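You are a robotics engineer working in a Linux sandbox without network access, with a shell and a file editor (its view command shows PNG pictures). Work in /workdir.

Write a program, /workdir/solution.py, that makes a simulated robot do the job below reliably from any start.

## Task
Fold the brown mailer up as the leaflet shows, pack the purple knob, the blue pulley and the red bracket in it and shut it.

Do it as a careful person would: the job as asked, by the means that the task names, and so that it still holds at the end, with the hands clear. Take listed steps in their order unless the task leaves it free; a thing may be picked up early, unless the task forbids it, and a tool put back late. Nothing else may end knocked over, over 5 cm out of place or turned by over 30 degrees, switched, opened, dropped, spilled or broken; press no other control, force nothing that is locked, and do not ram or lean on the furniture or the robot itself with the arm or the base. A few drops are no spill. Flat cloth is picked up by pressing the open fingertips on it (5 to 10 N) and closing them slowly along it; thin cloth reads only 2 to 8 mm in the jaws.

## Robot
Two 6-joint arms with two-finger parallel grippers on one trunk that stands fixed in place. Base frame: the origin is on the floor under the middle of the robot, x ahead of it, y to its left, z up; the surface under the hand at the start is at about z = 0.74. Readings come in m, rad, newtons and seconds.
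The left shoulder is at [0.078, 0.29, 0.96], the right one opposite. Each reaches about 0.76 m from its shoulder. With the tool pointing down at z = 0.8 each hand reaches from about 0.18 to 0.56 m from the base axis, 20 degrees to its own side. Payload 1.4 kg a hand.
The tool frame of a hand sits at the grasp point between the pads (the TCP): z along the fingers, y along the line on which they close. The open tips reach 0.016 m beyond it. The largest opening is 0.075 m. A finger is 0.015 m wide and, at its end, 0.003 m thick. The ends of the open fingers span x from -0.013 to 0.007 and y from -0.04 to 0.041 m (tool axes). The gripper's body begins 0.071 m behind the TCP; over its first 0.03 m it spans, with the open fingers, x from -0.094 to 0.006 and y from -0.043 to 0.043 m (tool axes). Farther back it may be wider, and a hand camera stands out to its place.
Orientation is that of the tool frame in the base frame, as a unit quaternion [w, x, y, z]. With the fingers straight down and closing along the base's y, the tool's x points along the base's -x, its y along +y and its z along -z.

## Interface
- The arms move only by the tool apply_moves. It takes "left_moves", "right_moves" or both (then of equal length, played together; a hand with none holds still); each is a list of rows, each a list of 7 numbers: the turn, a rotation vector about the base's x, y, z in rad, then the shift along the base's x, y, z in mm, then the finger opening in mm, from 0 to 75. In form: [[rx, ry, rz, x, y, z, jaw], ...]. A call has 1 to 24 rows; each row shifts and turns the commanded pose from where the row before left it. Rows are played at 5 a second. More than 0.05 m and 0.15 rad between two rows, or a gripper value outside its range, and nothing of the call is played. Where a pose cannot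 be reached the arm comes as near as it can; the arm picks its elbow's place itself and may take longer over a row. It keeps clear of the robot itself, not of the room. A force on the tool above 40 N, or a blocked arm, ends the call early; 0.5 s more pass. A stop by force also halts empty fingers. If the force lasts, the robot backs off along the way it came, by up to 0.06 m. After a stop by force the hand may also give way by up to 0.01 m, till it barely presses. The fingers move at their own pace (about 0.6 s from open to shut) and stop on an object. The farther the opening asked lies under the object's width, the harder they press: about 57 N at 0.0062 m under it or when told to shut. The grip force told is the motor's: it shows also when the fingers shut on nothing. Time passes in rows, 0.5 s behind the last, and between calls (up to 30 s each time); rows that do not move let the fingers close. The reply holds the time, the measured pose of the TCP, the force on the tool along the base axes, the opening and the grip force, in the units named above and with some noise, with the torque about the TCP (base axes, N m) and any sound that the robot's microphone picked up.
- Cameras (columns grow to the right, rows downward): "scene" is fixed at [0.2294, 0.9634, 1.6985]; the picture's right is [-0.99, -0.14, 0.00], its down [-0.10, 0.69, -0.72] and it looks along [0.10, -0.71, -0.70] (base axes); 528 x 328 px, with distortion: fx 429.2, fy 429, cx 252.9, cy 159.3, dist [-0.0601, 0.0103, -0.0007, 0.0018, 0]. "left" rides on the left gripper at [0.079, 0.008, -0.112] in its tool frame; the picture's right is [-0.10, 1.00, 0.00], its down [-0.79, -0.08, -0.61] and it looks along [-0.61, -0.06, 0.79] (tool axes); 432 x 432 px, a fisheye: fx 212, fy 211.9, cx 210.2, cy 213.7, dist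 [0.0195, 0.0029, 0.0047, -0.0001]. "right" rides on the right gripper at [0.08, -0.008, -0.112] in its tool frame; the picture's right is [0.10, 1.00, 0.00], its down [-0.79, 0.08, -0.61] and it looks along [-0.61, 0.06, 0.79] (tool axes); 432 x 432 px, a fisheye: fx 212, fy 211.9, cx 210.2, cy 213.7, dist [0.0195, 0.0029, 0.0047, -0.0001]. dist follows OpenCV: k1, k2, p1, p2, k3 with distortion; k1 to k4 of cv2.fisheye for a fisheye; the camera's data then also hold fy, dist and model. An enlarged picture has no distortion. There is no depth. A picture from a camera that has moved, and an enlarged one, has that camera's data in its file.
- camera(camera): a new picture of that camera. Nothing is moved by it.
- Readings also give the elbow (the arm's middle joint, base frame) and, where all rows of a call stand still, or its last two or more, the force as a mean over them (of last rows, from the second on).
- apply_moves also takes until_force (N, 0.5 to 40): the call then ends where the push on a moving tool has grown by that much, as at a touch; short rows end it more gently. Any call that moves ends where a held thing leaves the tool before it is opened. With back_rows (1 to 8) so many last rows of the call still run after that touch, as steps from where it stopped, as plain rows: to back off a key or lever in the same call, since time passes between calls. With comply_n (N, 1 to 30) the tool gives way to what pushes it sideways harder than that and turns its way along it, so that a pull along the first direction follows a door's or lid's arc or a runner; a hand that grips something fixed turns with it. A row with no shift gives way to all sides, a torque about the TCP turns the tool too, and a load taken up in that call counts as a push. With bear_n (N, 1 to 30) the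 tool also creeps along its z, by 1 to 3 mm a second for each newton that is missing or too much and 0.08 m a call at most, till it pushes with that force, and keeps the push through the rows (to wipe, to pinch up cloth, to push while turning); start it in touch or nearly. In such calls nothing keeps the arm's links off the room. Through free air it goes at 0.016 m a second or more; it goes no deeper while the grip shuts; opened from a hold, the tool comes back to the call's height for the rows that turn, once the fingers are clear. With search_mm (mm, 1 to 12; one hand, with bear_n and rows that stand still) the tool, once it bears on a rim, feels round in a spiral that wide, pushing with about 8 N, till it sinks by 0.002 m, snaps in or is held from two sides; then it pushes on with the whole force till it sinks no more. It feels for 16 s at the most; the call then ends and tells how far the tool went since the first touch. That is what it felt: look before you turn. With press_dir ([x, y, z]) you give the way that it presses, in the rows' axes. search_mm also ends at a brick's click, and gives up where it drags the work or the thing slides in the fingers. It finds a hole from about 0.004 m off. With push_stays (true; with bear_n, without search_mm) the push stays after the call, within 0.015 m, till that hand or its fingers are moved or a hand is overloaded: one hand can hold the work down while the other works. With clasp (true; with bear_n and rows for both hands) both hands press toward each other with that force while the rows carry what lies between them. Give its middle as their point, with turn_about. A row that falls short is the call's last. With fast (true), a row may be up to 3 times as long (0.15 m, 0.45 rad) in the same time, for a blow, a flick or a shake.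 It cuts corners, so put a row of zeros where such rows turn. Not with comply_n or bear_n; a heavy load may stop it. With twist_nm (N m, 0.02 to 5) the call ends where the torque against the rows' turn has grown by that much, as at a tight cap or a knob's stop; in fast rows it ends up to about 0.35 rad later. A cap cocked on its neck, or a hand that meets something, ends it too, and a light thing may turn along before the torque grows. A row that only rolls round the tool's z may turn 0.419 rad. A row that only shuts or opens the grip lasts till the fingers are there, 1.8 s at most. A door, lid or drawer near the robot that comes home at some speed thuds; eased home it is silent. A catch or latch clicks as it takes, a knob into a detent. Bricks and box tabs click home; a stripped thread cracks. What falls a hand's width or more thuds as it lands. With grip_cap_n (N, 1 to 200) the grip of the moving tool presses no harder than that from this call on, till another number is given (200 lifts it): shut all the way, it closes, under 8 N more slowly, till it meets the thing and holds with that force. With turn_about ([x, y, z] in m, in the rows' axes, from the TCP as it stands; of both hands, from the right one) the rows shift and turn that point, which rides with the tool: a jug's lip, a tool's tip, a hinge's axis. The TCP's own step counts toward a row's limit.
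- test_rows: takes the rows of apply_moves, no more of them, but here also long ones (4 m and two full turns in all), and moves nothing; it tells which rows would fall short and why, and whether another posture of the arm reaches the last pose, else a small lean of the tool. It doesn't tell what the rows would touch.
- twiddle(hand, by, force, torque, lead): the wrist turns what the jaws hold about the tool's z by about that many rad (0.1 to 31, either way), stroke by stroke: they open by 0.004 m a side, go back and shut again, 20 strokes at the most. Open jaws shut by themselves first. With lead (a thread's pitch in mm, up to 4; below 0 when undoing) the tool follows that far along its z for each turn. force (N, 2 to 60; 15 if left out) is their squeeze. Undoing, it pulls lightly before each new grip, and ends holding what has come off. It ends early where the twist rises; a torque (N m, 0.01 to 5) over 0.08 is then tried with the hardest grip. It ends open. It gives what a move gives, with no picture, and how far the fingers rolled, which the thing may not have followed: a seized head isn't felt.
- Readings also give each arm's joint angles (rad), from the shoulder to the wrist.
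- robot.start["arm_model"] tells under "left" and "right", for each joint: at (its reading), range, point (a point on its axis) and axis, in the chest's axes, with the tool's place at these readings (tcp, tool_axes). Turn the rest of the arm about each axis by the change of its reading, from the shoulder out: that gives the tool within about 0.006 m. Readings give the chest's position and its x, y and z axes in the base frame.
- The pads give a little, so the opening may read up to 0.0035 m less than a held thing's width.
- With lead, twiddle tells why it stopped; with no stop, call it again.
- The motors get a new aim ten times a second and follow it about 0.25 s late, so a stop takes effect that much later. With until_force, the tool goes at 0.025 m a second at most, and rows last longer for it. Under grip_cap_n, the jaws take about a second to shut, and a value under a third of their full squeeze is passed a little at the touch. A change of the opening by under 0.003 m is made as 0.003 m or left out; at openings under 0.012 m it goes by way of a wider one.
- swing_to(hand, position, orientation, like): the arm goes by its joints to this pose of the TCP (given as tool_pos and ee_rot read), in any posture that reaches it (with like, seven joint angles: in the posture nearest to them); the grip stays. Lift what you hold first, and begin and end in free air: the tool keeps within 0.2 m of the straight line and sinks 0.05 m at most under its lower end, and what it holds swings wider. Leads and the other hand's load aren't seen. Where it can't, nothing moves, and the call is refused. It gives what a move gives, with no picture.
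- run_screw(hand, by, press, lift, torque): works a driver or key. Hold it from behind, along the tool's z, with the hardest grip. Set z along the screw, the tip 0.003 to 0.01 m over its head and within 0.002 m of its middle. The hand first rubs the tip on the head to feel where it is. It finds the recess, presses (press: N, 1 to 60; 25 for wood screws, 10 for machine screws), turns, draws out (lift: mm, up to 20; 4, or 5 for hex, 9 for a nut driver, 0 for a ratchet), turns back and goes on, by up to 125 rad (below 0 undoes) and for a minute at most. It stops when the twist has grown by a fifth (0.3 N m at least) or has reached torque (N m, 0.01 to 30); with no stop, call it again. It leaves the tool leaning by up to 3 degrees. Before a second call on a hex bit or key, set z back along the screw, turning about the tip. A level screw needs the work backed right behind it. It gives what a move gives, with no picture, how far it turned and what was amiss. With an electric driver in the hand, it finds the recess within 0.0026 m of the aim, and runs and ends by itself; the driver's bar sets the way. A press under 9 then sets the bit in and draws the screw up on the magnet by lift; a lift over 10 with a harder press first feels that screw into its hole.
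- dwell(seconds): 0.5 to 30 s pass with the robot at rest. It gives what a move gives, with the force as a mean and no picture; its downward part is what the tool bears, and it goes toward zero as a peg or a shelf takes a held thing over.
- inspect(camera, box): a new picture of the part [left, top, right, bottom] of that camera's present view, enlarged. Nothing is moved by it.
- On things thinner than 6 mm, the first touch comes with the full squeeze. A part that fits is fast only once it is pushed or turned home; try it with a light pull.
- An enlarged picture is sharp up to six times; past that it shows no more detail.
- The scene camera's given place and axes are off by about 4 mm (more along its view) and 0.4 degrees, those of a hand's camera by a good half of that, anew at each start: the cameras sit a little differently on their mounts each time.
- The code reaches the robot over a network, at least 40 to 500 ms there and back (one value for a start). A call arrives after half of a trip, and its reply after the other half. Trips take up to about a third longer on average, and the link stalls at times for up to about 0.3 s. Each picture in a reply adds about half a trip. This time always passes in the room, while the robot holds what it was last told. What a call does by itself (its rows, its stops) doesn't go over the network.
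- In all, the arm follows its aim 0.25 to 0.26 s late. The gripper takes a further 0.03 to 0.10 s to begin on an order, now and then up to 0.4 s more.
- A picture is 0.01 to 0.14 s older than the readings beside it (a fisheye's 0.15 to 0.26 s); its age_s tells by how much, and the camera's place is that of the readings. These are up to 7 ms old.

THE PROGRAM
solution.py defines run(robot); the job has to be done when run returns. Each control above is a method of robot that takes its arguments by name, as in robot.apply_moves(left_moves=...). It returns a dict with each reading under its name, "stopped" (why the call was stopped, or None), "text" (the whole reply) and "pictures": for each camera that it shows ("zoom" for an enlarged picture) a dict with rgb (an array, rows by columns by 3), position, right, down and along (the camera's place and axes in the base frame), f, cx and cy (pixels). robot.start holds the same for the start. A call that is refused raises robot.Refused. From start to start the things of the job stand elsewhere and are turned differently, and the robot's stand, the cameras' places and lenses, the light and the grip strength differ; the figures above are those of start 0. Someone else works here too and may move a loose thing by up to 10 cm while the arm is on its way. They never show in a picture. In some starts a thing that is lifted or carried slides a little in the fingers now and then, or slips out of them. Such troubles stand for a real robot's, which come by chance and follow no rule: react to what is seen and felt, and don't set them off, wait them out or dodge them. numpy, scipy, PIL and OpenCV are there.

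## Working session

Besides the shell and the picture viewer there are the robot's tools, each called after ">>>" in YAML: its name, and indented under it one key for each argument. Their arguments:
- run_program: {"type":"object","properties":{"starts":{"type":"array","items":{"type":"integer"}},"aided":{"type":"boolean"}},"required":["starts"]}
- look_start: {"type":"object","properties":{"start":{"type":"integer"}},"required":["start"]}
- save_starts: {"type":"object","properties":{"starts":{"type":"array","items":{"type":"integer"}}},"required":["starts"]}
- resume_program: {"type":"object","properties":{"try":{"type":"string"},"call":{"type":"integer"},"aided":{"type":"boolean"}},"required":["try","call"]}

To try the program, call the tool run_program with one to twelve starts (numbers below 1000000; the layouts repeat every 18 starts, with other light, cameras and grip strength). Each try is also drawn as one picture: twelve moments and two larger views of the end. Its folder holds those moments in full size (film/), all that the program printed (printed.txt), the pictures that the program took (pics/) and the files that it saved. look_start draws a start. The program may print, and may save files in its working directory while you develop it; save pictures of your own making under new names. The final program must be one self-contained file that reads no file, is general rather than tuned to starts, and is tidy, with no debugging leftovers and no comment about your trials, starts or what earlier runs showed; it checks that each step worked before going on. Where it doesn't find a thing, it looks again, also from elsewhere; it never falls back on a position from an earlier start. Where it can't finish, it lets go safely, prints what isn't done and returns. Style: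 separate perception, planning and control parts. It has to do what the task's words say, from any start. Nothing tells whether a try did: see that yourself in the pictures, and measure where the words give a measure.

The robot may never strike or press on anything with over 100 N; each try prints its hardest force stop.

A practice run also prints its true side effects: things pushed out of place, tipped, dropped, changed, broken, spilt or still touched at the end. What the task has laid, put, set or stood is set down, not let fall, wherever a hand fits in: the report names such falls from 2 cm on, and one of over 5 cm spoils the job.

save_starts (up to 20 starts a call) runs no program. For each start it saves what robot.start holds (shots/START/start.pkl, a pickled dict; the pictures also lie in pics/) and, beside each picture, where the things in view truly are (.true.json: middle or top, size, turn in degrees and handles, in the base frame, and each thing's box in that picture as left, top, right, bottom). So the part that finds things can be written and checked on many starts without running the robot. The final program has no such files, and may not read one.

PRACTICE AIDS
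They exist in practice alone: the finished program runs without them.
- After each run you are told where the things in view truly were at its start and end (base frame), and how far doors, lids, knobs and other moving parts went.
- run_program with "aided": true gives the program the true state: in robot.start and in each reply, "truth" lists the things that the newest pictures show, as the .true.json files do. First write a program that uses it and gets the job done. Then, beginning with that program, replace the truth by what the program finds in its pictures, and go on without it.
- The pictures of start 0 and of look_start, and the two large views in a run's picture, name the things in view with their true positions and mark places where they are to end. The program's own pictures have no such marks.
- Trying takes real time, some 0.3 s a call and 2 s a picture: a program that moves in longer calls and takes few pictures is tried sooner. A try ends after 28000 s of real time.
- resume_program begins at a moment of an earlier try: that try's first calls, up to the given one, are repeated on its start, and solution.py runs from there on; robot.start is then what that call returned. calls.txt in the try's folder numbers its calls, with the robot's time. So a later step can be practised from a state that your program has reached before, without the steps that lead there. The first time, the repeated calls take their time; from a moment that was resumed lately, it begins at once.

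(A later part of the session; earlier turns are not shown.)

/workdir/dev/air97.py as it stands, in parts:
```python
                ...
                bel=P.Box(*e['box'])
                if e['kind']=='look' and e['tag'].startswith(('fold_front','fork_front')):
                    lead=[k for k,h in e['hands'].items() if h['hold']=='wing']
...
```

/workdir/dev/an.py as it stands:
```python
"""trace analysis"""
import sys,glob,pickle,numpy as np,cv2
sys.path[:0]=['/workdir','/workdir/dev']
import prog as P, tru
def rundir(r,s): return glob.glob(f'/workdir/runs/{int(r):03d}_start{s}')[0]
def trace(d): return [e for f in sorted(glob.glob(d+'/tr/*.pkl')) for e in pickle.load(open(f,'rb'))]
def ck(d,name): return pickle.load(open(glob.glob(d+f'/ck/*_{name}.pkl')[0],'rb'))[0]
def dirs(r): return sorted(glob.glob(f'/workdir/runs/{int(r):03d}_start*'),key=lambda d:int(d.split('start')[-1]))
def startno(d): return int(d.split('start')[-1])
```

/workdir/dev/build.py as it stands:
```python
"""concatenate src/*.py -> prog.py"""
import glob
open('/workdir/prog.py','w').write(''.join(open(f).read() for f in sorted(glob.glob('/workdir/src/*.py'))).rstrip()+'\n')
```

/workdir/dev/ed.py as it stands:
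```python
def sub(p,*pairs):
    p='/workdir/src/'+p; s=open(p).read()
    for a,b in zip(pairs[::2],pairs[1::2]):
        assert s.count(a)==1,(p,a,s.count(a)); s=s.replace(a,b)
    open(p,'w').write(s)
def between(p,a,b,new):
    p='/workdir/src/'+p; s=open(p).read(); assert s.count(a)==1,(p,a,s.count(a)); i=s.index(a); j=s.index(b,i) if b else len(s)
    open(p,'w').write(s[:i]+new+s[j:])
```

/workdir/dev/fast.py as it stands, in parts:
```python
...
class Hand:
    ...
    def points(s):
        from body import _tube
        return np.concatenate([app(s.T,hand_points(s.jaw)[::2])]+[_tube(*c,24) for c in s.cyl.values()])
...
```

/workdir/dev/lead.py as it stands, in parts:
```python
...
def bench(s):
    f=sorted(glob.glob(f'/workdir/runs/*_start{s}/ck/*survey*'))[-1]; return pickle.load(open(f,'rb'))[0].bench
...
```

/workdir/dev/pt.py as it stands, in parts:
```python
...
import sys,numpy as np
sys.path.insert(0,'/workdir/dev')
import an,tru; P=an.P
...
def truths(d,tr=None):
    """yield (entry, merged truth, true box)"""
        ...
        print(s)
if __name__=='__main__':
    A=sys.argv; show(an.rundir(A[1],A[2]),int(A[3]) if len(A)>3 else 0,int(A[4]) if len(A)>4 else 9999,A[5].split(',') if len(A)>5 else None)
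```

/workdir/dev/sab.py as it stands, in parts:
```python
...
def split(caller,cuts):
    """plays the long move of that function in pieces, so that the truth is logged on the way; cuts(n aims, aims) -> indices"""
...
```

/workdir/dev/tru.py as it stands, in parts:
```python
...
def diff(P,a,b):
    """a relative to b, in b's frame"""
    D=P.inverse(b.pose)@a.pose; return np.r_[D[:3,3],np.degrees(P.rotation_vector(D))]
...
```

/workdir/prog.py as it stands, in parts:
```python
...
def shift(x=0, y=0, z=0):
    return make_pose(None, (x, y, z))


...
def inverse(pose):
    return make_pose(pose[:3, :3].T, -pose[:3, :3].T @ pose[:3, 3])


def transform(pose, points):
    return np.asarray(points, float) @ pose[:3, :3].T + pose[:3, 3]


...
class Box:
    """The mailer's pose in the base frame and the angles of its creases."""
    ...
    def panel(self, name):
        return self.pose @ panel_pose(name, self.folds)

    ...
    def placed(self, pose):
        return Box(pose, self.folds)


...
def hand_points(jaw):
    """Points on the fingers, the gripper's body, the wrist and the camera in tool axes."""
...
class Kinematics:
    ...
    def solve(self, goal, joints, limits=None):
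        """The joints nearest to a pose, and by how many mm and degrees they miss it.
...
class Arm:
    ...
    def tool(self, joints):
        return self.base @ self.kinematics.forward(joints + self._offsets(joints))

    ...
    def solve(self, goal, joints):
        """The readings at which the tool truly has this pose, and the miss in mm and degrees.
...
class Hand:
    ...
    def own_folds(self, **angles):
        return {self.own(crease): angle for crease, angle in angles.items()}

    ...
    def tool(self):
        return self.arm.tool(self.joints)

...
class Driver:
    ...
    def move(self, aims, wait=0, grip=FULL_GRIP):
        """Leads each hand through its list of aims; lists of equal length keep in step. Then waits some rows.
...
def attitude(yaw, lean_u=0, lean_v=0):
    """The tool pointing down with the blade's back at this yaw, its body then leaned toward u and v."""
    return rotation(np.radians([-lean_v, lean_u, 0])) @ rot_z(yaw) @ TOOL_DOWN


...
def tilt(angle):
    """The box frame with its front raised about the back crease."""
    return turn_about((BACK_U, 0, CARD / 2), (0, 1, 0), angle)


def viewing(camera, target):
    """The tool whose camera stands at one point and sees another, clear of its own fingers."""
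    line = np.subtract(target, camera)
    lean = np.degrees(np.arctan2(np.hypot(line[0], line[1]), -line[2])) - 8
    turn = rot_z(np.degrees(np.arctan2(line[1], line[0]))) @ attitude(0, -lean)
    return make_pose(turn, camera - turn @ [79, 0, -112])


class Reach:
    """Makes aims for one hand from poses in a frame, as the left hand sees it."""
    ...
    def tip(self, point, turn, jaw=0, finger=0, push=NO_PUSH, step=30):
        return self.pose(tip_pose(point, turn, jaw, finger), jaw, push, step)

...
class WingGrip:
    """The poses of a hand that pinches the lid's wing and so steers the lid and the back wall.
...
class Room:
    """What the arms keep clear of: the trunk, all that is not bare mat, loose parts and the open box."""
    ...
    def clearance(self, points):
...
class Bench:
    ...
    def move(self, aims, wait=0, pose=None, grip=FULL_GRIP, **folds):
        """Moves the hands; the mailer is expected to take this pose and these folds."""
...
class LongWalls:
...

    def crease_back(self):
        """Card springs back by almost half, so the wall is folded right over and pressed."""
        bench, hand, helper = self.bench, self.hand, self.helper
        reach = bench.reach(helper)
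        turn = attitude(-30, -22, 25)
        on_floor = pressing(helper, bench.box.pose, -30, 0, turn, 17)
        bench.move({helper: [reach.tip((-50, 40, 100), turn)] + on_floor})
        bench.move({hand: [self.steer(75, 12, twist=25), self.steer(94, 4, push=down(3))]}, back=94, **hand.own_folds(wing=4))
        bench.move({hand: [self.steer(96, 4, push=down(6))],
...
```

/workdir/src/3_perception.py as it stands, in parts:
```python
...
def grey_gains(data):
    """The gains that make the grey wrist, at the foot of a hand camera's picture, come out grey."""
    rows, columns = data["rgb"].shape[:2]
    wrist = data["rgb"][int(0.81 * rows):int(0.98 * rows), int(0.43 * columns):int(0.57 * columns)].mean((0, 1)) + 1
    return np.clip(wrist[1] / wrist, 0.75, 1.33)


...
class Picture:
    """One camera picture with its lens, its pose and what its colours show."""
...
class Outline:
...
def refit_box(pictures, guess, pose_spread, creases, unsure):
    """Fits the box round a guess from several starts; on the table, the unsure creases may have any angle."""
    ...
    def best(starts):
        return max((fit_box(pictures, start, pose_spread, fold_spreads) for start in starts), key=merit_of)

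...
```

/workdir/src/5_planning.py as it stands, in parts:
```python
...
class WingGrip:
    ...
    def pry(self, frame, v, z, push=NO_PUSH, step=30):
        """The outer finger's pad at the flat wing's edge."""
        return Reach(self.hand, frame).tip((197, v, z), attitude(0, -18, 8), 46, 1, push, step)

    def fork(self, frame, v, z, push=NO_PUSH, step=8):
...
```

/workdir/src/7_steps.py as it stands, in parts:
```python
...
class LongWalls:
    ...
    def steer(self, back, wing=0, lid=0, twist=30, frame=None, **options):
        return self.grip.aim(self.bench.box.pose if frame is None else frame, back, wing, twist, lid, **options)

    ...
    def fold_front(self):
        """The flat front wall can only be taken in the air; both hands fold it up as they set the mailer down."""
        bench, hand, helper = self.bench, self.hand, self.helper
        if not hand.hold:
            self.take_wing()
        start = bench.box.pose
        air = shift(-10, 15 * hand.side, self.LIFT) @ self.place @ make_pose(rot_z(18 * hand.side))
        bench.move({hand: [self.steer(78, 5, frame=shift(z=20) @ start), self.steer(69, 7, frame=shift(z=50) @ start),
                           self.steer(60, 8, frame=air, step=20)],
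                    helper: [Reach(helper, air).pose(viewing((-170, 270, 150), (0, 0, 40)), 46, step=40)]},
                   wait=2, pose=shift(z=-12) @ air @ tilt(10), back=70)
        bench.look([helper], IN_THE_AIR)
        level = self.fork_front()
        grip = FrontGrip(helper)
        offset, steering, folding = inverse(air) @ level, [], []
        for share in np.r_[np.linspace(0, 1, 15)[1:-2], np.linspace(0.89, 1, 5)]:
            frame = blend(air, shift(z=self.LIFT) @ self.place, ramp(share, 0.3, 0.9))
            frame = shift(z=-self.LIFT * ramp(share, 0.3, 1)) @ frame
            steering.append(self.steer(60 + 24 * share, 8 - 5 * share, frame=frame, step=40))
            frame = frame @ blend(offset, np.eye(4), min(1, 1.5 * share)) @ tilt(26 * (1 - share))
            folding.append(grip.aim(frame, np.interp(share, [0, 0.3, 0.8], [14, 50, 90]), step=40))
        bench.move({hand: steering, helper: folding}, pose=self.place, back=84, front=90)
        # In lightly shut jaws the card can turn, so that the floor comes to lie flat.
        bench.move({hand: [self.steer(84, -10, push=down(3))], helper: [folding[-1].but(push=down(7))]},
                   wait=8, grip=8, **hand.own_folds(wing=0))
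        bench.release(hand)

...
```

```bash
cd /workdir && sed -n 262,300p src/3_perception.py; cat > dev/air98.py <<'E'
"""offline: first look at the lifted mailer, old guess vs hanging guesses"""
import sys,glob,numpy as np,types
sys.path.insert(0,'/workdir/dev')
import pt,an,tru; P=an.P
def cases(runs):
    for n in runs:
        for d in an.dirs(n):
            if not glob.glob(d+'/tr/*'): continue
            raw={};ref=None;seen=0
            for e,m,tb in pt.truths(d):
                if e['kind']=='raw': raw[e['camera']]=e['data']; continue
                if e['kind']!='look' or tb is None: continue
                if e['tag'].startswith('crease_back'): ref=P.Box(*e['box']).pose@P.inverse(tb.pose)
                if e['tag'].startswith('fold_front') and ref is not None:
                    lead=[k for k,h in e['hands'].items() if h['hold']=='wing']
                    if not lead: continue
                    eye=e['eyes'][0]; data=raw[eye]
                    pic=P.Picture(data,e['hands'][eye]['camera'],P.grey_gains(data))
                    yield d.split('/')[-1],lead[0],pic,P.Box(*e['guess']),tb.placed(ref@tb.pose),e,seen
                    seen+=1
def hanging(lead,guess,wing,back=73):
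    hand=types.SimpleNamespace(side=1 if lead=='left' else -1); g=P.WingGrip(hand)
    air=P.shift(z=12)@guess.pose@P.inverse(P.tilt(10))
    M=np.eye(4) if hand.side>0 else P.MIRROR
    pose=air@M@g.tool(60,8,30)@P.inverse(g.tool(back,wing,30))@M
    return P.Box(pose,{**guess.folds,'back':back,('wing' if hand.side>0 else 'wing_r'):wing})
def fit(pic,g,unsure):
    cr=[c for c in P.PANELS if c in g.folds]
    return P.refit_box([pic],g,P.IN_THE_AIR,cr,unsure)
def edge_err(lead,a,b):
    v=-70 if lead=='left' else 70
    return P.transform(a.panel('front'),[-120,v,1.4])-P.transform(b.panel('front'),[-120,v,1.4])
if __name__=='__main__':
    E=[]
    for name,lead,pic,guess,tb,e,k in cases(sys.argv[1:]):
        w='wing' if lead=='left' else 'wing_r'
        old=fit(pic,guess,['back'])
        gs=[hanging(lead,guess,a) for a in (-10,-3,-17)]
        new=[fit(pic,g,['back',w]) for g in gs]; best=max(new,key=P.merit_of)
        eo,e1,eb=(np.linalg.norm(edge_err(lead,tb,s.box)) for s in (old,new[0],best))
        E.append((eo,e1,eb))
        print(name,k,lead[0],f"g[{tru.fmt(tru.diff(P,tb,gs[0]))}] old {eo:.0f} {old.hits}/{old.agreement:.2f} one {e1:.0f} {new[0].hits}/{new[0].agreement:.2f} best {eb:.0f} {best.hits}/{best.agreement:.2f} [{tru.fmt(tru.diff(P,tb,best.box))}]")
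    E=np.array(E); print('mean',E.mean(0),'p90',np.percentile(E,90,axis=0),'max',E.max(0))
E
python3 dev/air98.py 76 83 84 88 94 2>&1 | cut -c1-170
```

```text
        before = box
        for crease in creases:
            best = max((box.folded(**{crease: angle}) for angle in range(-40 if "ear" in crease else 0, 151, 10)), key=score)
            if score(best) > score(box) + PLAINLY_MORE * len(pictures):
                box = best
        if box is before:
            break
    return box


def refit_box(pictures, guess, pose_spread, creases, unsure):
    """Fits the box round a guess from several starts; on the table, the unsure creases may have any angle."""
    fold_spreads = {crease: 12 if crease in unsure else 5 for crease in creases}
    free = unsure if pose_spread == ON_TABLE else []

    def best(starts):
        return max((fit_box(pictures, start, pose_spread, fold_spreads) for start in starts), key=merit_of)

    steps = [sign * spread * axis for spread, axis in zip(pose_spread, np.eye(3)) if spread > 5 for sign in (1, -1)]
    starts = [guess] + [guess.placed(shift(*step) @ guess.pose) for step in steps]
    starts += [guess.folded(**{crease: guess[crease] + angle}) for crease in unsure for angle in (12, -12)]
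    sighting = best(starts + [scan_folds(pictures, guess, free)])
    for _ in range(2):
        if not convincing(sighting):
            guess = scan_folds(pictures, search_box(pictures, guess, (120, 120, 30), (20, 20, 10)), free)
            sighting = best([sighting.box, guess])
    scanned = scan_folds(pictures, sighting.box, free)
    return sighting if scanned is sighting.box else best([scanned])


def part_support(picture, blobs, part, pose):
    """How well a picture bears out a part at this pose: up to 1, and below 0 where the patch is a larger thing's."""
    model = cv2.convexHull(picture.project(transform(pose, part.hull)).astype(np.float32)).reshape(-1, 2)
    area = cv2.contourArea(model)
    shared = [(cv2.intersectConvexConvex(model, blob)[0], cv2.contourArea(blob)) for blob in blobs]
    common, own = max([pair for pair in shared if pair[0] <= area * 1.01], default=(0, 0))
    if common <= 0:
        return 0.0
    return -0.6 * common / area if own > 1.6 * area else (common / (area + own - common)) ** 2
076_start64049 0 r g[-1,0,-6,1,-1,3] old 7 117/0.81 one 7 117/0.81 best 7 118/0.83 [2,-3,-4,-1,0,-1]
076_start237782 0 r g[1,-3,-11,0,-1,0] old 3 101/0.80 one 4 102/0.82 best 4 102/0.82 [-1,-4,-1,0,-1,0]
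076_start281749 0 l g[1,1,-8,0,-2,-1] old 10 120/0.75 one 8 120/0.75 best 7 122/0.76 [0,3,-3,1,-2,1]
076_start334011 0 r g[2,3,-6,0,-1,-1] old 16 83/0.77 one 6 89/0.79 best 4 91/0.78 [-2,-2,-2,-1,-1,-1]
076_start352130 0 r g[-3,-2,-10,0,-2,2] old 11 87/0.76 one 8 91/0.75 best 12 93/0.76 [-4,-6,-2,-1,-2,1]
076_start357327 0 l g[3,0,-11,1,-2,2] old 7 128/0.84 one 7 133/0.85 best 5 132/0.86 [1,3,-3,0,-1,0]
076_start438927 0 r g[3,3,-3,1,-1,3] old 18 137/0.99 one 14 138/1.00 best 14 139/0.99 [9,-4,-6,-2,-1,-1]
076_start461440 0 r g[14,5,-14,-3,0,-8] old 46 90/0.62 one 5 111/0.80 best 3 113/0.82 [2,-3,0,0,-1,-1]
076_start495030 0 r g[2,0,-9,-1,-1,-2] old 10 108/0.79 one 1 105/0.77 best 1 105/0.77 [-1,-2,0,0,-1,-1]
076_start518722 0 l g[2,-3,-7,1,0,2] old 9 105/0.73 one 3 111/0.76 best 4 112/0.76 [0,2,-1,1,-1,0]
076_start548295 0 r g[7,5,-1,0,0,3] old 20 124/0.98 one 18 128/0.97 best 18 128/0.97 [14,-7,-7,-3,1,0]
076_start889613 0 l g[9,-6,-9,2,0,4] old 18 145/0.84 one 8 152/0.86 best 7 151/0.87 [2,1,-3,1,-1,1]
083_start200 0 r g[8,1,-9,-1,0,-3] old 19 100/0.78 one 9 104/0.83 best 4 106/0.83 [-2,-3,-1,0,-1,0]
083_start201 0 r g[-2,-1,-7,1,-2,2] old 8 140/0.84 one 6 142/0.85 best 6 142/0.85 [-1,-2,-2,-2,-2,-1]
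083_start203 0 r g[5,3,-8,-1,-2,-1] old 19 73/0.68 one 7 88/0.76 best 7 88/0.76 [4,-3,-4,-1,0,-1]
083_start205 0 l g[8,-5,-7,0,-1,1] old 12 117/0.79 one 8 119/0.77 best 5 121/0.79 [2,2,-3,1,-1,0]
083_start206 0 r g[4,1,-6,0,0,-1] old 10 113/0.85 one 2 111/0.83 best 5 112/0.84 [1,-1,-2,-1,0,-2]
083_start207 0 l g[11,-4,-12,3,-2,6] old 10 114/0.76 one 5 123/0.83 best 5 123/0.83 [3,2,-4,1,0,0]
083_start210 0 r g[3,0,-9,0,-1,-2] old 7 118/0.85 one 2 114/0.84 best 3 116/0.83 [0,-1,-1,-1,-1,-1]
083_start213 0 r g[-2,4,-5,2,-2,2] old 12 84/0.97 one 13 84/0.98 best 14 84/0.99 [2,-3,-4,-3,-3,-1]
083_start213 1 r g[0,15,9,7,-2,1] old 21 49/0.91 one 12 52/0.93 best 17 52/0.98 [7,-2,-6,-3,-3,0]
083_start215 0 l g[10,-6,-10,2,-1,6] old 18 137/0.85 one 9 148/0.89 best 9 148/0.89 [1,2,-3,1,-2,1]
083_start400620 0 r g[3,0,-7,0,0,0] old 7 106/0.79 one 3 105/0.81 best 3 105/0.81 [2,-2,-1,-1,0,0]
083_start536523 0 r g[0,4,-5,2,-3,2] old 14 67/0.97 one 13 69/1.00 best 13 69/1.00 [4,-5,-4,-2,-3,-1]
083_start986244 0 r g[0,1,-7,1,0,1] old 7 90/0.76 one 5 97/0.80 best 5 97/0.80 [-1,-3,-3,-1,-1,-1]
084_start200 0 r g[11,4,-11,-2,0,-5] old 17 95/0.80 one 4 100/0.83 best 5 101/0.83 [-3,-2,-1,0,-1,1]
084_start201 0 r g[-1,1,-6,1,-2,2] old 7 132/0.80 one 6 132/0.81 best 5 133/0.82 [-1,-2,-2,-1,-1,-1]
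084_start202 0 r g[7,1,-11,-1,-2,-3] old 8 112/0.80 one 4 113/0.81 best 5 113/0.82 [-1,-4,-2,0,0,0]
084_start206 0 r g[1,0,-6,0,-1,0] old 7 114/0.86 one 3 116/0.86 best 3 116/0.86 [-1,-4,-1,0,-1,-1]
084_start207 0 l g[14,-4,-16,3,-3,7] old 13 121/0.81 one 5 133/0.87 best 5 133/0.87 [2,2,-3,0,-1,1]
084_start209 0 l g[7,-2,-9,1,-1,3] old 10 121/0.80 one 7 124/0.81 best 7 124/0.81 [2,2,-3,1,-2,1]
084_start213 0 r g[1,0,-3,2,0,2] old 9 88/0.98 one 7 89/0.99 best 13 89/1.00 [8,-3,-6,-1,-2,-1]
084_start213 1 r g[5,7,4,4,-3,1] old 5 59/0.97 one 5 59/0.98 best 5 59/0.98 [-2,-3,-1,-2,-1,-1]
084_start215 0 l g[9,-4,-10,1,-2,5] old 15 134/0.83 one 8 139/0.85 best 6 140/0.84 [0,1,-2,1,-2,1]
084_start281749 0 l g[-2,2,-8,-1,-3,-3] old 8 119/0.75 one 7 122/0.75 best 7 122/0.75 [-1,3,-4,1,-1,0]
084_start438927 0 r g[2,3,-2,2,-2,2] old 13 150/0.98 one 13 154/0.97 best 13 154/0.97 [5,-4,-6,-2,-2,-1]
084_start495030 0 r g[7,3,-1,0,0,2] old 11 118/0.83 one 10 115/0.78 best 11 117/0.80 [7,-1,-7,-3,1,-1]
084_start536523 0 r g[0,4,-1,2,-1,2] old 15 76/0.96 one 16 80/1.00 best 16 80/1.00 [8,-5,-5,-2,-3,-1]
084_start536523 1 r g[4,14,10,8,-1,1] old 15 38/0.86 one 13 38/0.93 best 11 39/0.97 [2,-5,-3,-3,-2,-1]
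084_start536523 2 r g[4,13,12,8,-1,0] old 15 54/0.93 one 14 55/0.96 best 10 57/0.97 [-9,-2,-2,-2,0,0]
088_start301 0 l g[4,-3,-10,0,-4,2] old 14 92/0.68 one 14 99/0.72 best 14 99/0.72 [4,4,-6,2,-3,1]
088_start302 0 r g[-2,-1,-8,1,-2,2] old 6 115/0.80 one 6 114/0.78 best 6 117/0.80 [-1,-3,-2,-1,-1,0]
088_start304 0 l g[0,-1,-6,0,-1,1] old 4 118/0.75 one 4 120/0.76 best 4 120/0.76 [-1,2,-2,1,-1,1]
088_start305 0 l g[12,-5,-11,2,0,6] old 11 120/0.80 one 4 138/0.88 best 4 138/0.88 [1,2,-1,1,-1,0]
088_start306 0 l g[5,-1,-6,1,0,0] old 5 117/0.79 one 4 118/0.80 best 4 118/0.80 [3,2,-1,1,1,0]
088_start308 0 r g[11,2,-11,-1,-3,-3] old 52 69/0.65 one 9 95/0.81 best 6 95/0.81 [-2,-3,-2,0,-1,0]
088_start309 0 r g[-6,-6,-10,0,0,1] old 9 107/0.86 one 8 108/0.84 best 8 111/0.85 [-4,-3,-2,-2,-2,-1]
088_start310 0 r g[11,2,-13,-3,0,-7] old 9 99/0.79 one 6 103/0.84 best 6 103/0.84 [4,-3,-2,0,-1,-1]
088_start310 1 r g[14,-24,-33,-13,-2,-5] old 24 86/0.77 one 7 98/0.92 best 4 102/0.90 [1,-4,-1,0,0,0]
088_start311 0 r g[7,3,-6,-1,-1,-1] old 10 105/0.77 one 6 107/0.78 best 6 107/0.78 [4,-3,-4,-1,0,0]
088_start312 0 r g[2,1,-9,0,-1,-1] old 30 78/0.75 one 11 88/0.80 best 15 92/0.85 [-1,-8,-3,-1,-2,2]
088_start312 1 r g[3,-31,-32,-11,-3,2] old 19 81/0.84 one 10 85/0.89 best 9 90/0.91 [1,-5,-4,-1,-2,0]
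094_start498475 0 r g[4,-4,-13,-1,0,-1] old 6 110/0.76 one 1 113/0.78 best 4 113/0.79 [-3,-2,0,0,-1,0]
094_start795244 0 r g[12,4,-9,-2,-1,-7] old 44 68/0.63 one 5 88/0.78 best 5 88/0.78 [1,-4,-3,-1,0,-1]
mean [13.8  7.5  7.4] p90 [20.9 13.4 14.2] max [51.6 17.6 17.6]
```

```bash
cd /workdir && python3 - <<'E'
import sys; sys.path.insert(0,'dev')
from ed import sub
sub('7_steps.py','''        bench.move({hand: [self.steer(78, 5, frame=shift(z=20) @ start), self.steer(69, 7, frame=shift(z=50) @ start),
                           self.steer(60, 8, frame=air, step=20)],
                    helper: [Reach(helper, air).pose(viewing((-170, 270, 150), (0, 0, 40)), 46, step=40)]},
                   wait=2, pose=shift(z=-12) @ air @ tilt(10), back=70)
''','''        lifted = self.steer(60, 8, frame=air, step=20)
        # The mailer's weight bends the wing back and the back wall farther up.
        hanging = shift(z=-8) @ lifted.pose @ inverse(self.steer(73, -10, frame=np.eye(4)).pose)
        bench.move({hand: [self.steer(78, 5, frame=shift(z=20) @ start), self.steer(69, 7, frame=shift(z=50) @ start), lifted],
                    helper: [Reach(helper, air).pose(viewing((-170, 270, 150), (0, 0, 40)), 46, step=40)]},
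                   wait=2, pose=hanging, back=73, **hand.own_folds(wing=-10))
''')
E
sed -n 130,270p src/2_models.py; for s in 1815 5415 7215; do python3 dev/pt.py 92 $s | grep -A4 "LOOK pry_wing" | cut -c1-170; done
```

```text
    camera = prism(itertools.product((66, 98), (-24, 24)), -138, -100)
    return np.vstack([finger_points(jaw)[::7], body, wrist, camera])


class Kinematics:
    """The six working joints of one arm, as its readings give them."""

    JOINTS = [0, 1, 3, 4, 5, 6]
    # Nearer to these ends of their ranges, the elbow and the wrist lose a way to move.
    LEAST_ELBOW, LEAST_WRIST = np.radians(26), np.radians(8)

    def __init__(self, model, chest):
        self.reference = np.array(model["at"])[self.JOINTS]
        self.limits = np.array(model["range"])[self.JOINTS]
        self.limits[[2, 4], 0] = self.LEAST_ELBOW, self.LEAST_WRIST
        self.points = 1000 * np.array(model["point"])[self.JOINTS] + chest
        self.axes = unit(np.array(model["axis"])[self.JOINTS])
        self.tool = make_pose(nearest_rotation(np.array(model["tool_axes"]).T), 1000 * np.array(model["tcp"]) + chest)

    def chain(self, joints):
        """The tool's pose, a point on each joint's axis and the axes."""
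        turn, place = np.eye(3), np.zeros(3)
        points, axes = np.empty((6, 3)), np.empty((6, 3))
        for i, angle in enumerate(joints - self.reference):
            points[i], axes[i] = turn @ self.points[i] + place, turn @ self.axes[i]
            turn = turn @ rotation(self.axes[i] * angle)
            place = points[i] - turn @ self.points[i]
        return make_pose(turn, place) @ self.tool, points, axes

    def forward(self, joints):
        return self.chain(joints)[0]

    def tip_jacobian(self, joints):
        tool, points, axes = self.chain(joints)
        return np.cross(axes, transform(tool, [0, 0, TIP]) - points).T

    def solve(self, goal, joints, limits=None):
        """The joints nearest to a pose, and by how many mm and degrees they miss it.

        At a joint's limit the fingertip keeps its place and the turn gives way.
        """
        low, high = (self.limits if limits is None else limits).T
        joints = np.clip(joints, low, high)
        weights = np.array([1, 1, 1, 25, 25, 25.0])
        for _ in range(40):
            tool, points, axes = self.chain(joints)
            tip = transform(tool, [0, 0, TIP])
            jacobian = np.hstack([np.cross(axes, tip - points), axes]).T * weights[:, None]
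            error = np.r_[transform(goal, [0, 0, TIP]) - tip, turn_between(tool, goal)] * weights
            free = np.ones(6, bool)
            for _ in range(5):
                step, columns = np.zeros(6), jacobian[:, free]
                step[free] = np.linalg.solve(columns.T @ columns + 2 * np.eye(free.sum()), columns.T @ error)
                blocked = ((joints <= low) & (step < 0)) | ((joints >= high) & (step > 0))
                if not blocked.any():
                    break
                free[np.argmax(np.abs(step) * blocked)] = False
            size = np.abs(step).max()
            if size < 2e-5:
                break
            joints = np.clip(joints + step * min(1, 0.25 / size), low, high)
        return joints, np.linalg.norm(error[:3]), np.degrees(np.linalg.norm(error[3:]) / 25)


class Arm:
    """Maps joint readings to where the tool and its camera truly are.

    The errors are joint offsets, a small motion of the shoulder and one of the camera on its
    mount; they are fitted to sightings of the camera's true pose. The wrist sags under gravity.
    """

    ERROR_SPREAD = np.array([0.3, 0.3, 0.4, 4, 4, 4, 20, 20, 20, 0.6, 0.6, 1.5, 2, 2, 4, 0.3, 0.3, 0.4])
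    SAG_PER_NM = np.radians([0, 0.05, 0.05, 0.6, 1.4, 0])
    LINK_MASSES = np.array([1.4, 1.0, 0.45, 0.4, 0.75])
    LIMIT_MARGIN = np.radians([3, 3, 7, 3, 3, 3])
    OFFSET_DOUBT = np.radians([0, 0, 0, 2, 2, 2])

    def __init__(self, kinematics, given_mount):
        self.kinematics = kinematics
        self.given_mount = given_mount
        self.sightings = []
        self._set_errors(np.zeros(18))

    def _set_errors(self, errors):
        shoulder = shift(*self.kinematics.points[0])
        self.errors = errors
        self.base = shoulder @ small_motion(errors[6:12]) @ inverse(shoulder)
        self.mount = self.given_mount @ small_motion(errors[12:])

    def _sag(self, joints):
        tool, points, axes = self.kinematics.chain(joints)
        centres = np.vstack([(points[1:4] + points[2:5]) / 2, points[4], transform(tool, [-40, 0, -110])])
        levers = centres[None] - points[:, None]
        torques = (levers[..., 0] * axes[:, None, 1] - levers[..., 1] * axes[:, None, 0]) * self.LINK_MASSES * 9.81e-3
        return self.SAG_PER_NM * np.triu(torques, -1).sum(1)

    def _offsets(self, joints):
        return np.radians(self.errors[:6]) + self._sag(joints)

    def tool(self, joints):
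        return self.base @ self.kinematics.forward(joints + self._offsets(joints))

    def camera(self, joints):
        return self.tool(joints) @ self.mount

    def solve(self, goal, joints):
        """The readings at which the tool truly has this pose, and the miss in mm and degrees.

        A joint's range binds its reading and its true angle alike.
        """
        for _ in range(2):
            offsets = self._offsets(joints)
            limits = self.kinematics.limits + np.c_[np.maximum(offsets, self.OFFSET_DOUBT) + self.LIMIT_MARGIN,
                                                    np.minimum(offsets, -self.OFFSET_DOUBT) - self.LIMIT_MARGIN]
            true_joints, miss, lean = self.kinematics.solve(inverse(self.base) @ goal, joints + offsets, limits)
            joints = true_joints - offsets
        return joints, miss, lean

    def learn(self, joints, camera_pose):
        """Adds a sighting and fits the errors anew; returns each sighting's remaining miss in mm."""
        self.sightings.append((joints + self._sag(joints), camera_pose))
        return self._fit()

    def forget_worst(self):
        del self.sightings[self._fit().argmax()]
        return self._fit()

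    def _fit(self):
        def residuals(errors):
            self._set_errors(errors)
            misses = []
            for sagged, seen in self.sightings:
                tool, true = self.base @ self.kinematics.forward(sagged + np.radians(errors[:6])), seen @ inverse(self.mount)
                misses.append(np.r_[true[:3, 3] - tool[:3, 3], np.degrees(turn_between(tool, true)) / 0.2])
            return np.r_[np.ravel(misses), errors / self.ERROR_SPREAD]

        best = least_squares(residuals, self.errors, x_scale=self.ERROR_SPREAD, loss="soft_l1", f_scale=2)
        self._set_errors(best.x)
        return np.linalg.norm(best.fun[:-18].reshape(-1, 6), axis=1)


108 131s LOOK pry_wing:1674 T(252,252,18) d[-3,-12,0,0,0,0] fit 223 0.93
110 135s pry_wing:1683 T(252,252,18) d[-3,-12,0,0,0,0] |L e-4,2,-2 r1 w0.0 |R e-3,-1,2 r15 w46.2
112 139s pry_wing:1688 T(252,252,18) d[-3,-13,0,0,0,0] wR7/17 |L e-4,3,-2 r1 w0.0 |R e-3,-5,-7 r15 w46.2
116 146s pry_wing:1691 T(252,252,18) d[-3,-13,0,0,0,0] wR35 |R e-3,0,0 r1 w2.1
120 152s bring_to_place:1706 T(253,253,18) d[-2,-12,0,0,0,0] |L e-7,2,1 r2 w0.0 |R e-3,0,0 r1 w2.1
110 147s LOOK pry_wing:1674 T(252,252,18) d[8,-14,0,0,0,0] fit 215 0.90
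112 151s pry_wing:1683 T(252,252,18) d[8,-14,0,0,0,0] |L e-3,1,-2 r1 w0.0 |R e-2,-1,2 r15 w46.3
114 155s pry_wing:1688 T(252,252,18) d[8,-14,0,0,0,0] |L e-3,1,-2 r1 w0.0 |R e-1,1,-2 r16 w46.3
118 162s pry_wing:1691 T(255,251,20) d[11,-16,0,0,0,2] |R e10,-24,-9 r4 w0.0
   # 118 SETBACK Setback('the right hand missed the wing: it closed to 0.0 mm')
--
132 176s LOOK pry_wing:1674 T(256,252,21) d[5,-13,1,0,0,0] fit 224 0.99
134 180s pry_wing:1683 T(256,252,21) d[5,-13,0,0,0,0] |L e-3,2,-3 r1 w0.0 |R e-2,0,4 r19 w47.0
136 184s pry_wing:1688 T(257,252,21) d[6,-14,0,0,0,0] wR4/17 |L e-3,3,-2 r1 w0.0 |R e-2,-1,-6 r18 w44.8
140 192s pry_wing:1691 T(257,252,21) d[6,-14,1,0,0,1] wR35 |R e1,-2,4 r0 w2.2
144 199s bring_to_place:1706 T(257,253,21) d[6,-13,0,0,0,1] |L e-7,3,0 r2 w0.0 |R e2,-1,4 r0 w2.0
108 156s LOOK pry_wing:1674 T(252,252,18) d[1,-5,0,0,0,2] fit 225 0.95
110 161s pry_wing:1683 T(252,252,18) d[1,-5,0,0,0,2] |L e-4,1,-2 r1 w0.0 |R e-4,0,2 r15 w46.0
112 166s pry_wing:1688 T(252,252,18) d[1,-5,0,0,0,2] |L e-4,2,-2 r1 w0.0 |R e0,-1,-1 r16 w46.2
116 174s pry_wing:1691 T(253,252,18) d[2,-5,0,0,0,2] |R e2,3,2 r1 w0.0
   # 116 SETBACK Setback('the right hand missed the wing: it closed to 0.0 mm')
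--
130 189s LOOK pry_wing:1674 T(253,253,18) d[0,-5,1,0,0,2] fit 225 0.97
132 194s pry_wing:1683 T(253,253,18) d[0,-5,0,0,0,2] |L e-4,2,-3 r1 w0.0 |R e0,0,3 r16 w45.8
134 199s pry_wing:1688 T(254,252,18) d[0,-5,0,0,0,2] wR9/17 |L e-4,2,-2 r1 w0.0 |R e0,0,-1 r16 w46.0
138 207s pry_wing:1691 T(254,252,18) d[1,-5,0,0,0,2] wR35 |R e-1,0,2 r1 w2.1
142 214s bring_to_place:1706 T(255,253,18) d[1,-5,0,0,0,2] |L e-6,2,0 r1 w0.0 |R e-1,0,2 r1 w2.1
```

```bash
cd /workdir && python3 dev/build.py >/dev/null; cat > dev/pry99.py <<'E'
import sys,glob,numpy as np
sys.path.insert(0,'/workdir/dev')
import pt,an,tru; P=an.P
np.set_printoptions(precision=1,suppress=True,linewidth=200)
# pry quality over all traced runs: attitude really reached (box frame, mirrored), wing angle
for n in sys.argv[1:]:
  for d in an.dirs(n):
    if not glob.glob(d+'/tr/*'): continue
    k=0
    for e,m,tb in pt.truths(d):
        if e['kind']=='move' and e['tag'].startswith('pry_wing') and tb is not None:
            hs=[(nm,h) for nm,h in e['hands'].items() if h['jaw']==46 and h['aim'][2,3]<800 and h['aim'][2,3]>775 and len(e['moved'])==2]
            if hs:
                nm,h=hs[0]; M=np.eye(4) if nm=='left' else P.MIRROR
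                loc=M@P.inverse(e['box'][0])@h['tool']@M
                w=tb['wing' if nm=='left' else 'wing_r']
                print(d.split('/')[-1],an.startno(d)%18,nm[0],f'wing {w:.0f}','padnormal',np.round(loc[:3,1],2),'z',np.round(loc[:3,2],2),'j',np.degrees(h['joints']).round())
E
python3 dev/pry99.py 76 84 88 92 | sort -k2,2n | cut -c1-170; python3 - <<'E'
import sys; sys.path.insert(0,'/workdir/dev')
import an,numpy as np
j=an.ck(an.rundir(92,1815),'make_room'); print(np.degrees(j.bench.hands[1].kinematics.limits).round().tolist())
E
```

```text
088_start306 0 l wing 26 padnormal [ 0.   1.  -0.1] z [ 0.3 -0.1 -0.9] j [22. 48. 81. 33. 82. -2.]
088_start307 1 r wing 27 padnormal [ 0.   1.  -0.1] z [ 0.3 -0.1 -0.9] j [11. 42. 93. 25. 91. 20.]
076_start237782 2 r wing 26 padnormal [ 0.   1.  -0.1] z [ 0.3 -0.1 -0.9] j [  9.  37. 102.  23.  92.  29.]
084_start200 2 r wing 37 padnormal [ 0.   1.  -0.1] z [ 0.3 -0.1 -0.9] j [  9.  37. 102.  24.  92.  30.]
088_start308 2 r wing 34 padnormal [ 0.   1.  -0.1] z [ 0.3 -0.1 -0.9] j [  9.  37. 101.  24.  92.  30.]
076_start334011 3 r wing 25 padnormal [ 0.   1.  -0.1] z [ 0.3 -0.1 -0.9] j [19. 50. 76. 33. 94. 35.]
084_start201 3 r wing 16 padnormal [ 0.   1.  -0.1] z [ 0.3 -0.1 -0.9] j [19. 52. 74. 34. 94. 35.]
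088_start309 3 r wing 16 padnormal [ 0.   1.  -0.1] z [ 0.3 -0.1 -0.9] j [19. 51. 75. 34. 94. 35.]
084_start202 4 r wing 34 padnormal [ 0.   1.  -0.1] z [ 0.3 -0.1 -0.9] j [24. 67. 42. 55. 85.  3.]
088_start310 4 r wing 42 padnormal [ 0.   1.  -0.1] z [ 0.3 -0.1 -0.9] j [24. 66. 44. 54. 85.  3.]
076_start64049 5 r wing 13 padnormal [ 0.   1.  -0.1] z [ 0.3 -0.1 -0.9] j [10. 40. 95. 28. 83. -0.]
088_start311 5 r wing 26 padnormal [ 0.   1.  -0.1] z [ 0.3 -0.1 -0.9] j [10. 40. 95. 29. 84. -0.]
088_start312 6 r wing 24 padnormal [ 0.   1.  -0.1] z [ 0.3 -0.1 -0.9] j [30. 47. 82. 27. 93. 26.]
084_start206 8 r wing 24 padnormal [ 0.   1.  -0.1] z [ 0.3 -0.1 -0.9] j [21. 40. 95. 24. 84.  3.]
076_start357327 9 l wing 31 padnormal [ 0.   1.  -0.1] z [ 0.3 -0.1 -0.9] j [19. 61. 56. 43. 78. -1.]
084_start207 9 l wing 36 padnormal [ 0.   1.  -0.1] z [ 0.3 -0.1 -0.9] j [19. 60. 57. 43. 78. -1.]
076_start461440 10 r wing 31 padnormal [ 0.   1.  -0.1] z [ 0.3 -0.1 -0.9] j [40. 66. 47. 49. 93. 35.]
084_start209 11 l wing 30 padnormal [ 0.   1.  -0.1] z [ 0.3 -0.1 -0.9] j [30. 43. 90. 26. 88. 20.]
076_start495030 12 r wing 30 padnormal [ 0.   1.  -0.1] z [ 0.5 -0.1 -0.9] j [27. 74. 32. 46. 79. -2.]
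084_start495030 12 r wing 17 padnormal [ 0.   1.  -0.1] z [ 0.5 -0.1 -0.9] j [27. 75. 31. 47. 79. -2.]
076_start281749 13 l wing 20 padnormal [ 0.   1.  -0.1] z [ 0.3 -0.1 -0.9] j [20. 60. 57. 40. 86. 12.]
084_start281749 13 l wing 15 padnormal [ 0.   1.  -0.1] z [ 0.3 -0.1 -0.9] j [20. 60. 58. 39. 86. 11.]
088_start301 13 l wing 29 padnormal [ 0.   1.  -0.1] z [ 0.3 -0.1 -0.9] j [21. 61. 56. 40. 86. 11.]
076_start352130 14 r wing 10 padnormal [ 0.   1.  -0.1] z [ 0.3 -0.1 -0.9] j [27. 55. 69. 42. 93. 33.]
088_start302 14 r wing 10 padnormal [ 0.   1.  -0.1] z [ 0.3 -0.1 -0.9] j [27. 55. 69. 41. 93. 32.]
076_start438927 15 r wing 9 padnormal [ 0.1  1.  -0.3] z [ 0.5 -0.3 -0.8] j [50. 75. 33. 35. 94. 31.]
076_start548295 15 r wing 12 padnormal [ 0.1  1.  -0.3] z [ 0.5 -0.3 -0.8] j [49. 76. 28. 39. 94. 31.]
084_start213 15 r wing 8 padnormal [ 0.1  1.  -0.3] z [ 0.5 -0.3 -0.8] j [49. 74. 36. 35. 94. 32.]
084_start438927 15 r wing 5 padnormal [ 0.1  1.  -0.3] z [ 0.5 -0.3 -0.8] j [49. 75. 32. 37. 94. 31.]
084_start536523 15 r wing 11 padnormal [ 0.1  1.  -0.3] z [ 0.6 -0.3 -0.8] j [50. 74. 36. 30. 93. 29.]
084_start536523 15 r wing 2 padnormal [ 0.1  1.  -0.3] z [ 0.5 -0.3 -0.8] j [50. 74. 34. 35. 94. 31.]
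092_start1815 15 r wing 7 padnormal [ 0.1  1.  -0.3] z [ 0.5 -0.3 -0.8] j [49. 74. 36. 35. 94. 32.]
092_start3615 15 r wing 6 padnormal [ 0.1  1.  -0.3] z [ 0.5 -0.3 -0.8] j [49. 76. 31. 37. 94. 31.]
092_start5415 15 r wing 2 padnormal [ 0.1  1.  -0.3] z [ 0.5 -0.3 -0.8] j [50. 75. 32. 36. 94. 31.]
092_start5415 15 r wing 4 padnormal [ 0.1  1.  -0.3] z [ 0.6 -0.3 -0.8] j [49. 77. 32. 32. 93. 29.]
092_start698523 15 r wing 5 padnormal [ 0.1  1.  -0.3] z [ 0.5 -0.3 -0.8] j [50. 77. 27. 39. 94. 31.]
092_start7215 15 r wing 1 padnormal [ 0.1  1.  -0.3] z [ 0.5 -0.3 -0.8] j [49. 75. 33. 36. 94. 31.]
092_start7215 15 r wing 9 padnormal [ 0.1  1.  -0.3] z [ 0.5 -0.3 -0.8] j [49. 75. 33. 35. 94. 31.]
092_start84003 15 r wing 5 padnormal [ 0.1  1.  -0.3] z [ 0.5 -0.3 -0.8] j [50. 75. 33. 36. 94. 31.]
076_start518722 16 l wing 30 padnormal [ 0.   1.  -0.1] z [ 0.3 -0.1 -0.9] j [17. 49. 78. 37. 83. -1.]
088_start304 16 l wing 26 padnormal [ 0.   1.  -0.1] z [ 0.3 -0.1 -0.9] j [17. 48. 78. 37. 83. -1.]
076_start889613 17 l wing 29 padnormal [ 0.   1.  -0.1] z [ 0.3 -0.1 -0.9] j [26. 68. 44. 49. 92. 30.]
084_start215 17 l wing 27 padnormal [ 0.   1.  -0.1] z [ 0.3 -0.1 -0.9] j [26. 67. 44. 49. 91. 30.]
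088_start305 17 l wing 38 padnormal [ 0.   1.  -0.1] z [ 0.3 -0.1 -0.9] j [26. 68. 43. 49. 91. 30.]
[[-148.0, 173.0], [-88.0, 118.0], [26.0, 175.0], [-88.0, 88.0], [8.0, 178.0], [-118.0, 118.0]]
```

```bash
cd /workdir && cat > dev/pry100.py <<'E'
import sys,glob,numpy as np
sys.path.insert(0,'/workdir/dev')
import an; P=an.P
seen=set()
for n in (84,88,76,92):
  for d in an.dirs(n):
    L=an.startno(d)%18
    if L in seen and L!=15: continue
    try: j=an.ck(d,'make_room')
    except Exception: continue
    seen.add(L); hand=j.layout.leader; fr=j.bench.box.pose; out=[]
    for lean in (-18,-26,-34,-42):
        aim=P.Reach(hand,fr).tip((197,133,0),P.attitude(0,lean,8),46,1)
        q,miss,le=hand.arm.solve(aim.pose,np.radians([20,20,90,40,90,0]))
        cl=P.Room(j.bench.mat).clearance(P.transform(aim.pose,P.hand_points(46))).min()
        out.append(f"{lean}: el{np.degrees(q[2]):.0f} w{np.degrees(q[3]):.0f} off{le:.0f} c{cl:.0f}")
    edge=P.transform(P.Reach(hand,fr).frame,(197,136,0))
    print(L,hand.name[0],f"{np.linalg.norm((edge-hand.kinematics.points[0])[:2]):.0f}",' | '.join(out))
E
python3 dev/pry100.py | sort -k3,3n
```

```text
2 r 434 -18: el100 w20 off0 c131 | -26: el110 w7 off0 c135 | -34: el118 w-6 off0 c125 | -42: el126 w-20 off0 c125
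5 r 445 -18: el95 w24 off0 c149 | -26: el107 w9 off0 c145 | -34: el117 w-6 off0 c132 | -42: el126 w-22 off0 c124
8 r 450 -18: el95 w19 off0 c55 | -26: el107 w5 off0 c75 | -34: el117 w-10 off0 c85 | -42: el125 w-26 off0 c105
1 r 478 -18: el92 w22 off0 c75 | -26: el103 w8 off0 c85 | -34: el112 w-5 off0 c105 | -42: el120 w-19 off0 c115
11 l 483 -18: el88 w23 off0 c81 | -26: el99 w9 off0 c101 | -34: el109 w-5 off0 c111 | -42: el118 w-19 off0 c102
16 l 488 -18: el81 w31 off0 c59 | -26: el94 w16 off0 c79 | -34: el105 w-0 off0 c91 | -42: el115 w-16 off0 c111
14 r 493 -18: el65 w40 off0 c81 | -26: el78 w26 off0 c91 | -34: el89 w13 off0 c111 | -42: el97 w1 off0 c125
6 r 496 -18: el81 w23 off0 c83 | -26: el93 w10 off0 c93 | -34: el103 w-3 off0 c113 | -42: el111 w-17 off0 c123
0 l 497 -18: el81 w28 off0 c49 | -26: el94 w13 off0 c61 | -34: el106 w-3 off0 c71 | -42: el115 w-18 off0 c93
3 r 505 -18: el72 w32 off0 c143 | -26: el84 w19 off0 c139 | -34: el93 w6 off0 c135 | -42: el102 w-6 off0 c135
4 r 527 -18: el44 w51 off0 c17 | -26: el66 w30 off0 c25 | -34: el81 w13 off0 c31 | -42: el93 w-3 off0 c39
9 l 533 -18: el60 w37 off0 c35 | -26: el77 w20 off0 c49 | -34: el91 w3 off0 c59 | -42: el102 w-13 off0 c77
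10 r 555 -18: el44 w47 off0 c65 | -26: el62 w30 off0 c75 | -34: el75 w16 off0 c95 | -42: el85 w3 off0 c105
13 l 558 -18: el56 w36 off0 c55 | -26: el74 w19 off0 c75 | -34: el87 w3 off0 c85 | -42: el98 w-13 off0 c105
17 l 585 -18: el39 w48 off0 c35 | -26: el61 w29 off0 c45 | -34: el75 w13 off0 c65 | -42: el86 w-1 off0 c85
12 r 611 -18: el33 w43 off10 c29 | -26: el33 w43 off2 c38 | -34: el54 w25 off0 c45 | -42: el71 w6 off0 c65
15 r 633 -18: el33 w31 off17 c77 | -26: el33 w31 off10 c71 | -34: el33 w31 off4 c79 | -42: el44 w21 off0 c75
15 r 636 -18: el33 w31 off17 c79 | -26: el33 w31 off10 c75 | -34: el33 w31 off4 c79 | -42: el44 w21 off0 c75
15 r 639 -18: el33 w31 off17 c75 | -26: el33 w31 off11 c71 | -34: el33 w30 off4 c73 | -42: el43 w22 off0 c75
15 r 640 -18: el33 w31 off17 c75 | -26: el33 w31 off10 c71 | -34: el33 w31 off4 c71 | -42: el44 w21 off0 c75
15 r 640 -18: el33 w31 off17 c75 | -26: el33 w31 off10 c71 | -34: el33 w31 off4 c75 | -42: el44 w21 off0 c75
15 r 640 -18: el33 w31 off17 c75 | -26: el33 w31 off10 c71 | -34: el33 w31 off4 c75 | -42: el44 w22 off0 c75
15 r 640 -18: el33 w31 off17 c75 | -26: el33 w31 off11 c71 | -34: el33 w31 off4 c79 | -42: el43 w22 off0 c75
15 r 641 -18: el33 w31 off17 c69 | -26: el33 w31 off10 c71 | -34: el33 w31 off4 c71 | -42: el44 w21 off0 c75
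15 r 642 -18: el33 w31 off17 c77 | -26: el33 w31 off10 c81 | -34: el33 w31 off4 c79 | -42: el44 w21 off0 c75
15 r 649 -18: el33 w31 off17 c75 | -26: el33 w31 off10 c79 | -34: el33 w31 off4 c75 | -42: el44 w21 off0 c75
15 r 649 -18: el33 w31 off17 c77 | -26: el33 w31 off11 c79 | -34: el33 w30 off4 c75 | -42: el43 w22 off0 c81
```

```bash
cd /workdir && python3 - <<'E'
import sys; sys.path.insert(0,'dev')
from ed import sub
sub('5_planning.py','''        """The outer finger's pad at the flat wing's edge."""
        return Reach(self.hand, frame).tip((197, v, z), attitude(0, -18, 8), 46, 1, push, step)
''','''        """The outer finger's pad at the flat wing's edge; far out, the tool leans so that the elbow stays bent."""
        reach = Reach(self.hand, frame)
        distance = np.linalg.norm((transform(reach.frame, (197, 136, 0)) - self.hand.kinematics.points[0])[:2])
        return reach.tip((197, v, z), attitude(0, -np.interp(distance, [580, 635], [18, 42]), 8), 46, 1, push, step)
''')
E
python3 dev/build.py && cat > solution.py <<'E'
import sys; sys.path[:0]=['/workdir','/workdir/dev']
def run(robot):
    import har; har.go(robot, until='front_wall')
E
```

```text
(no output)
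```

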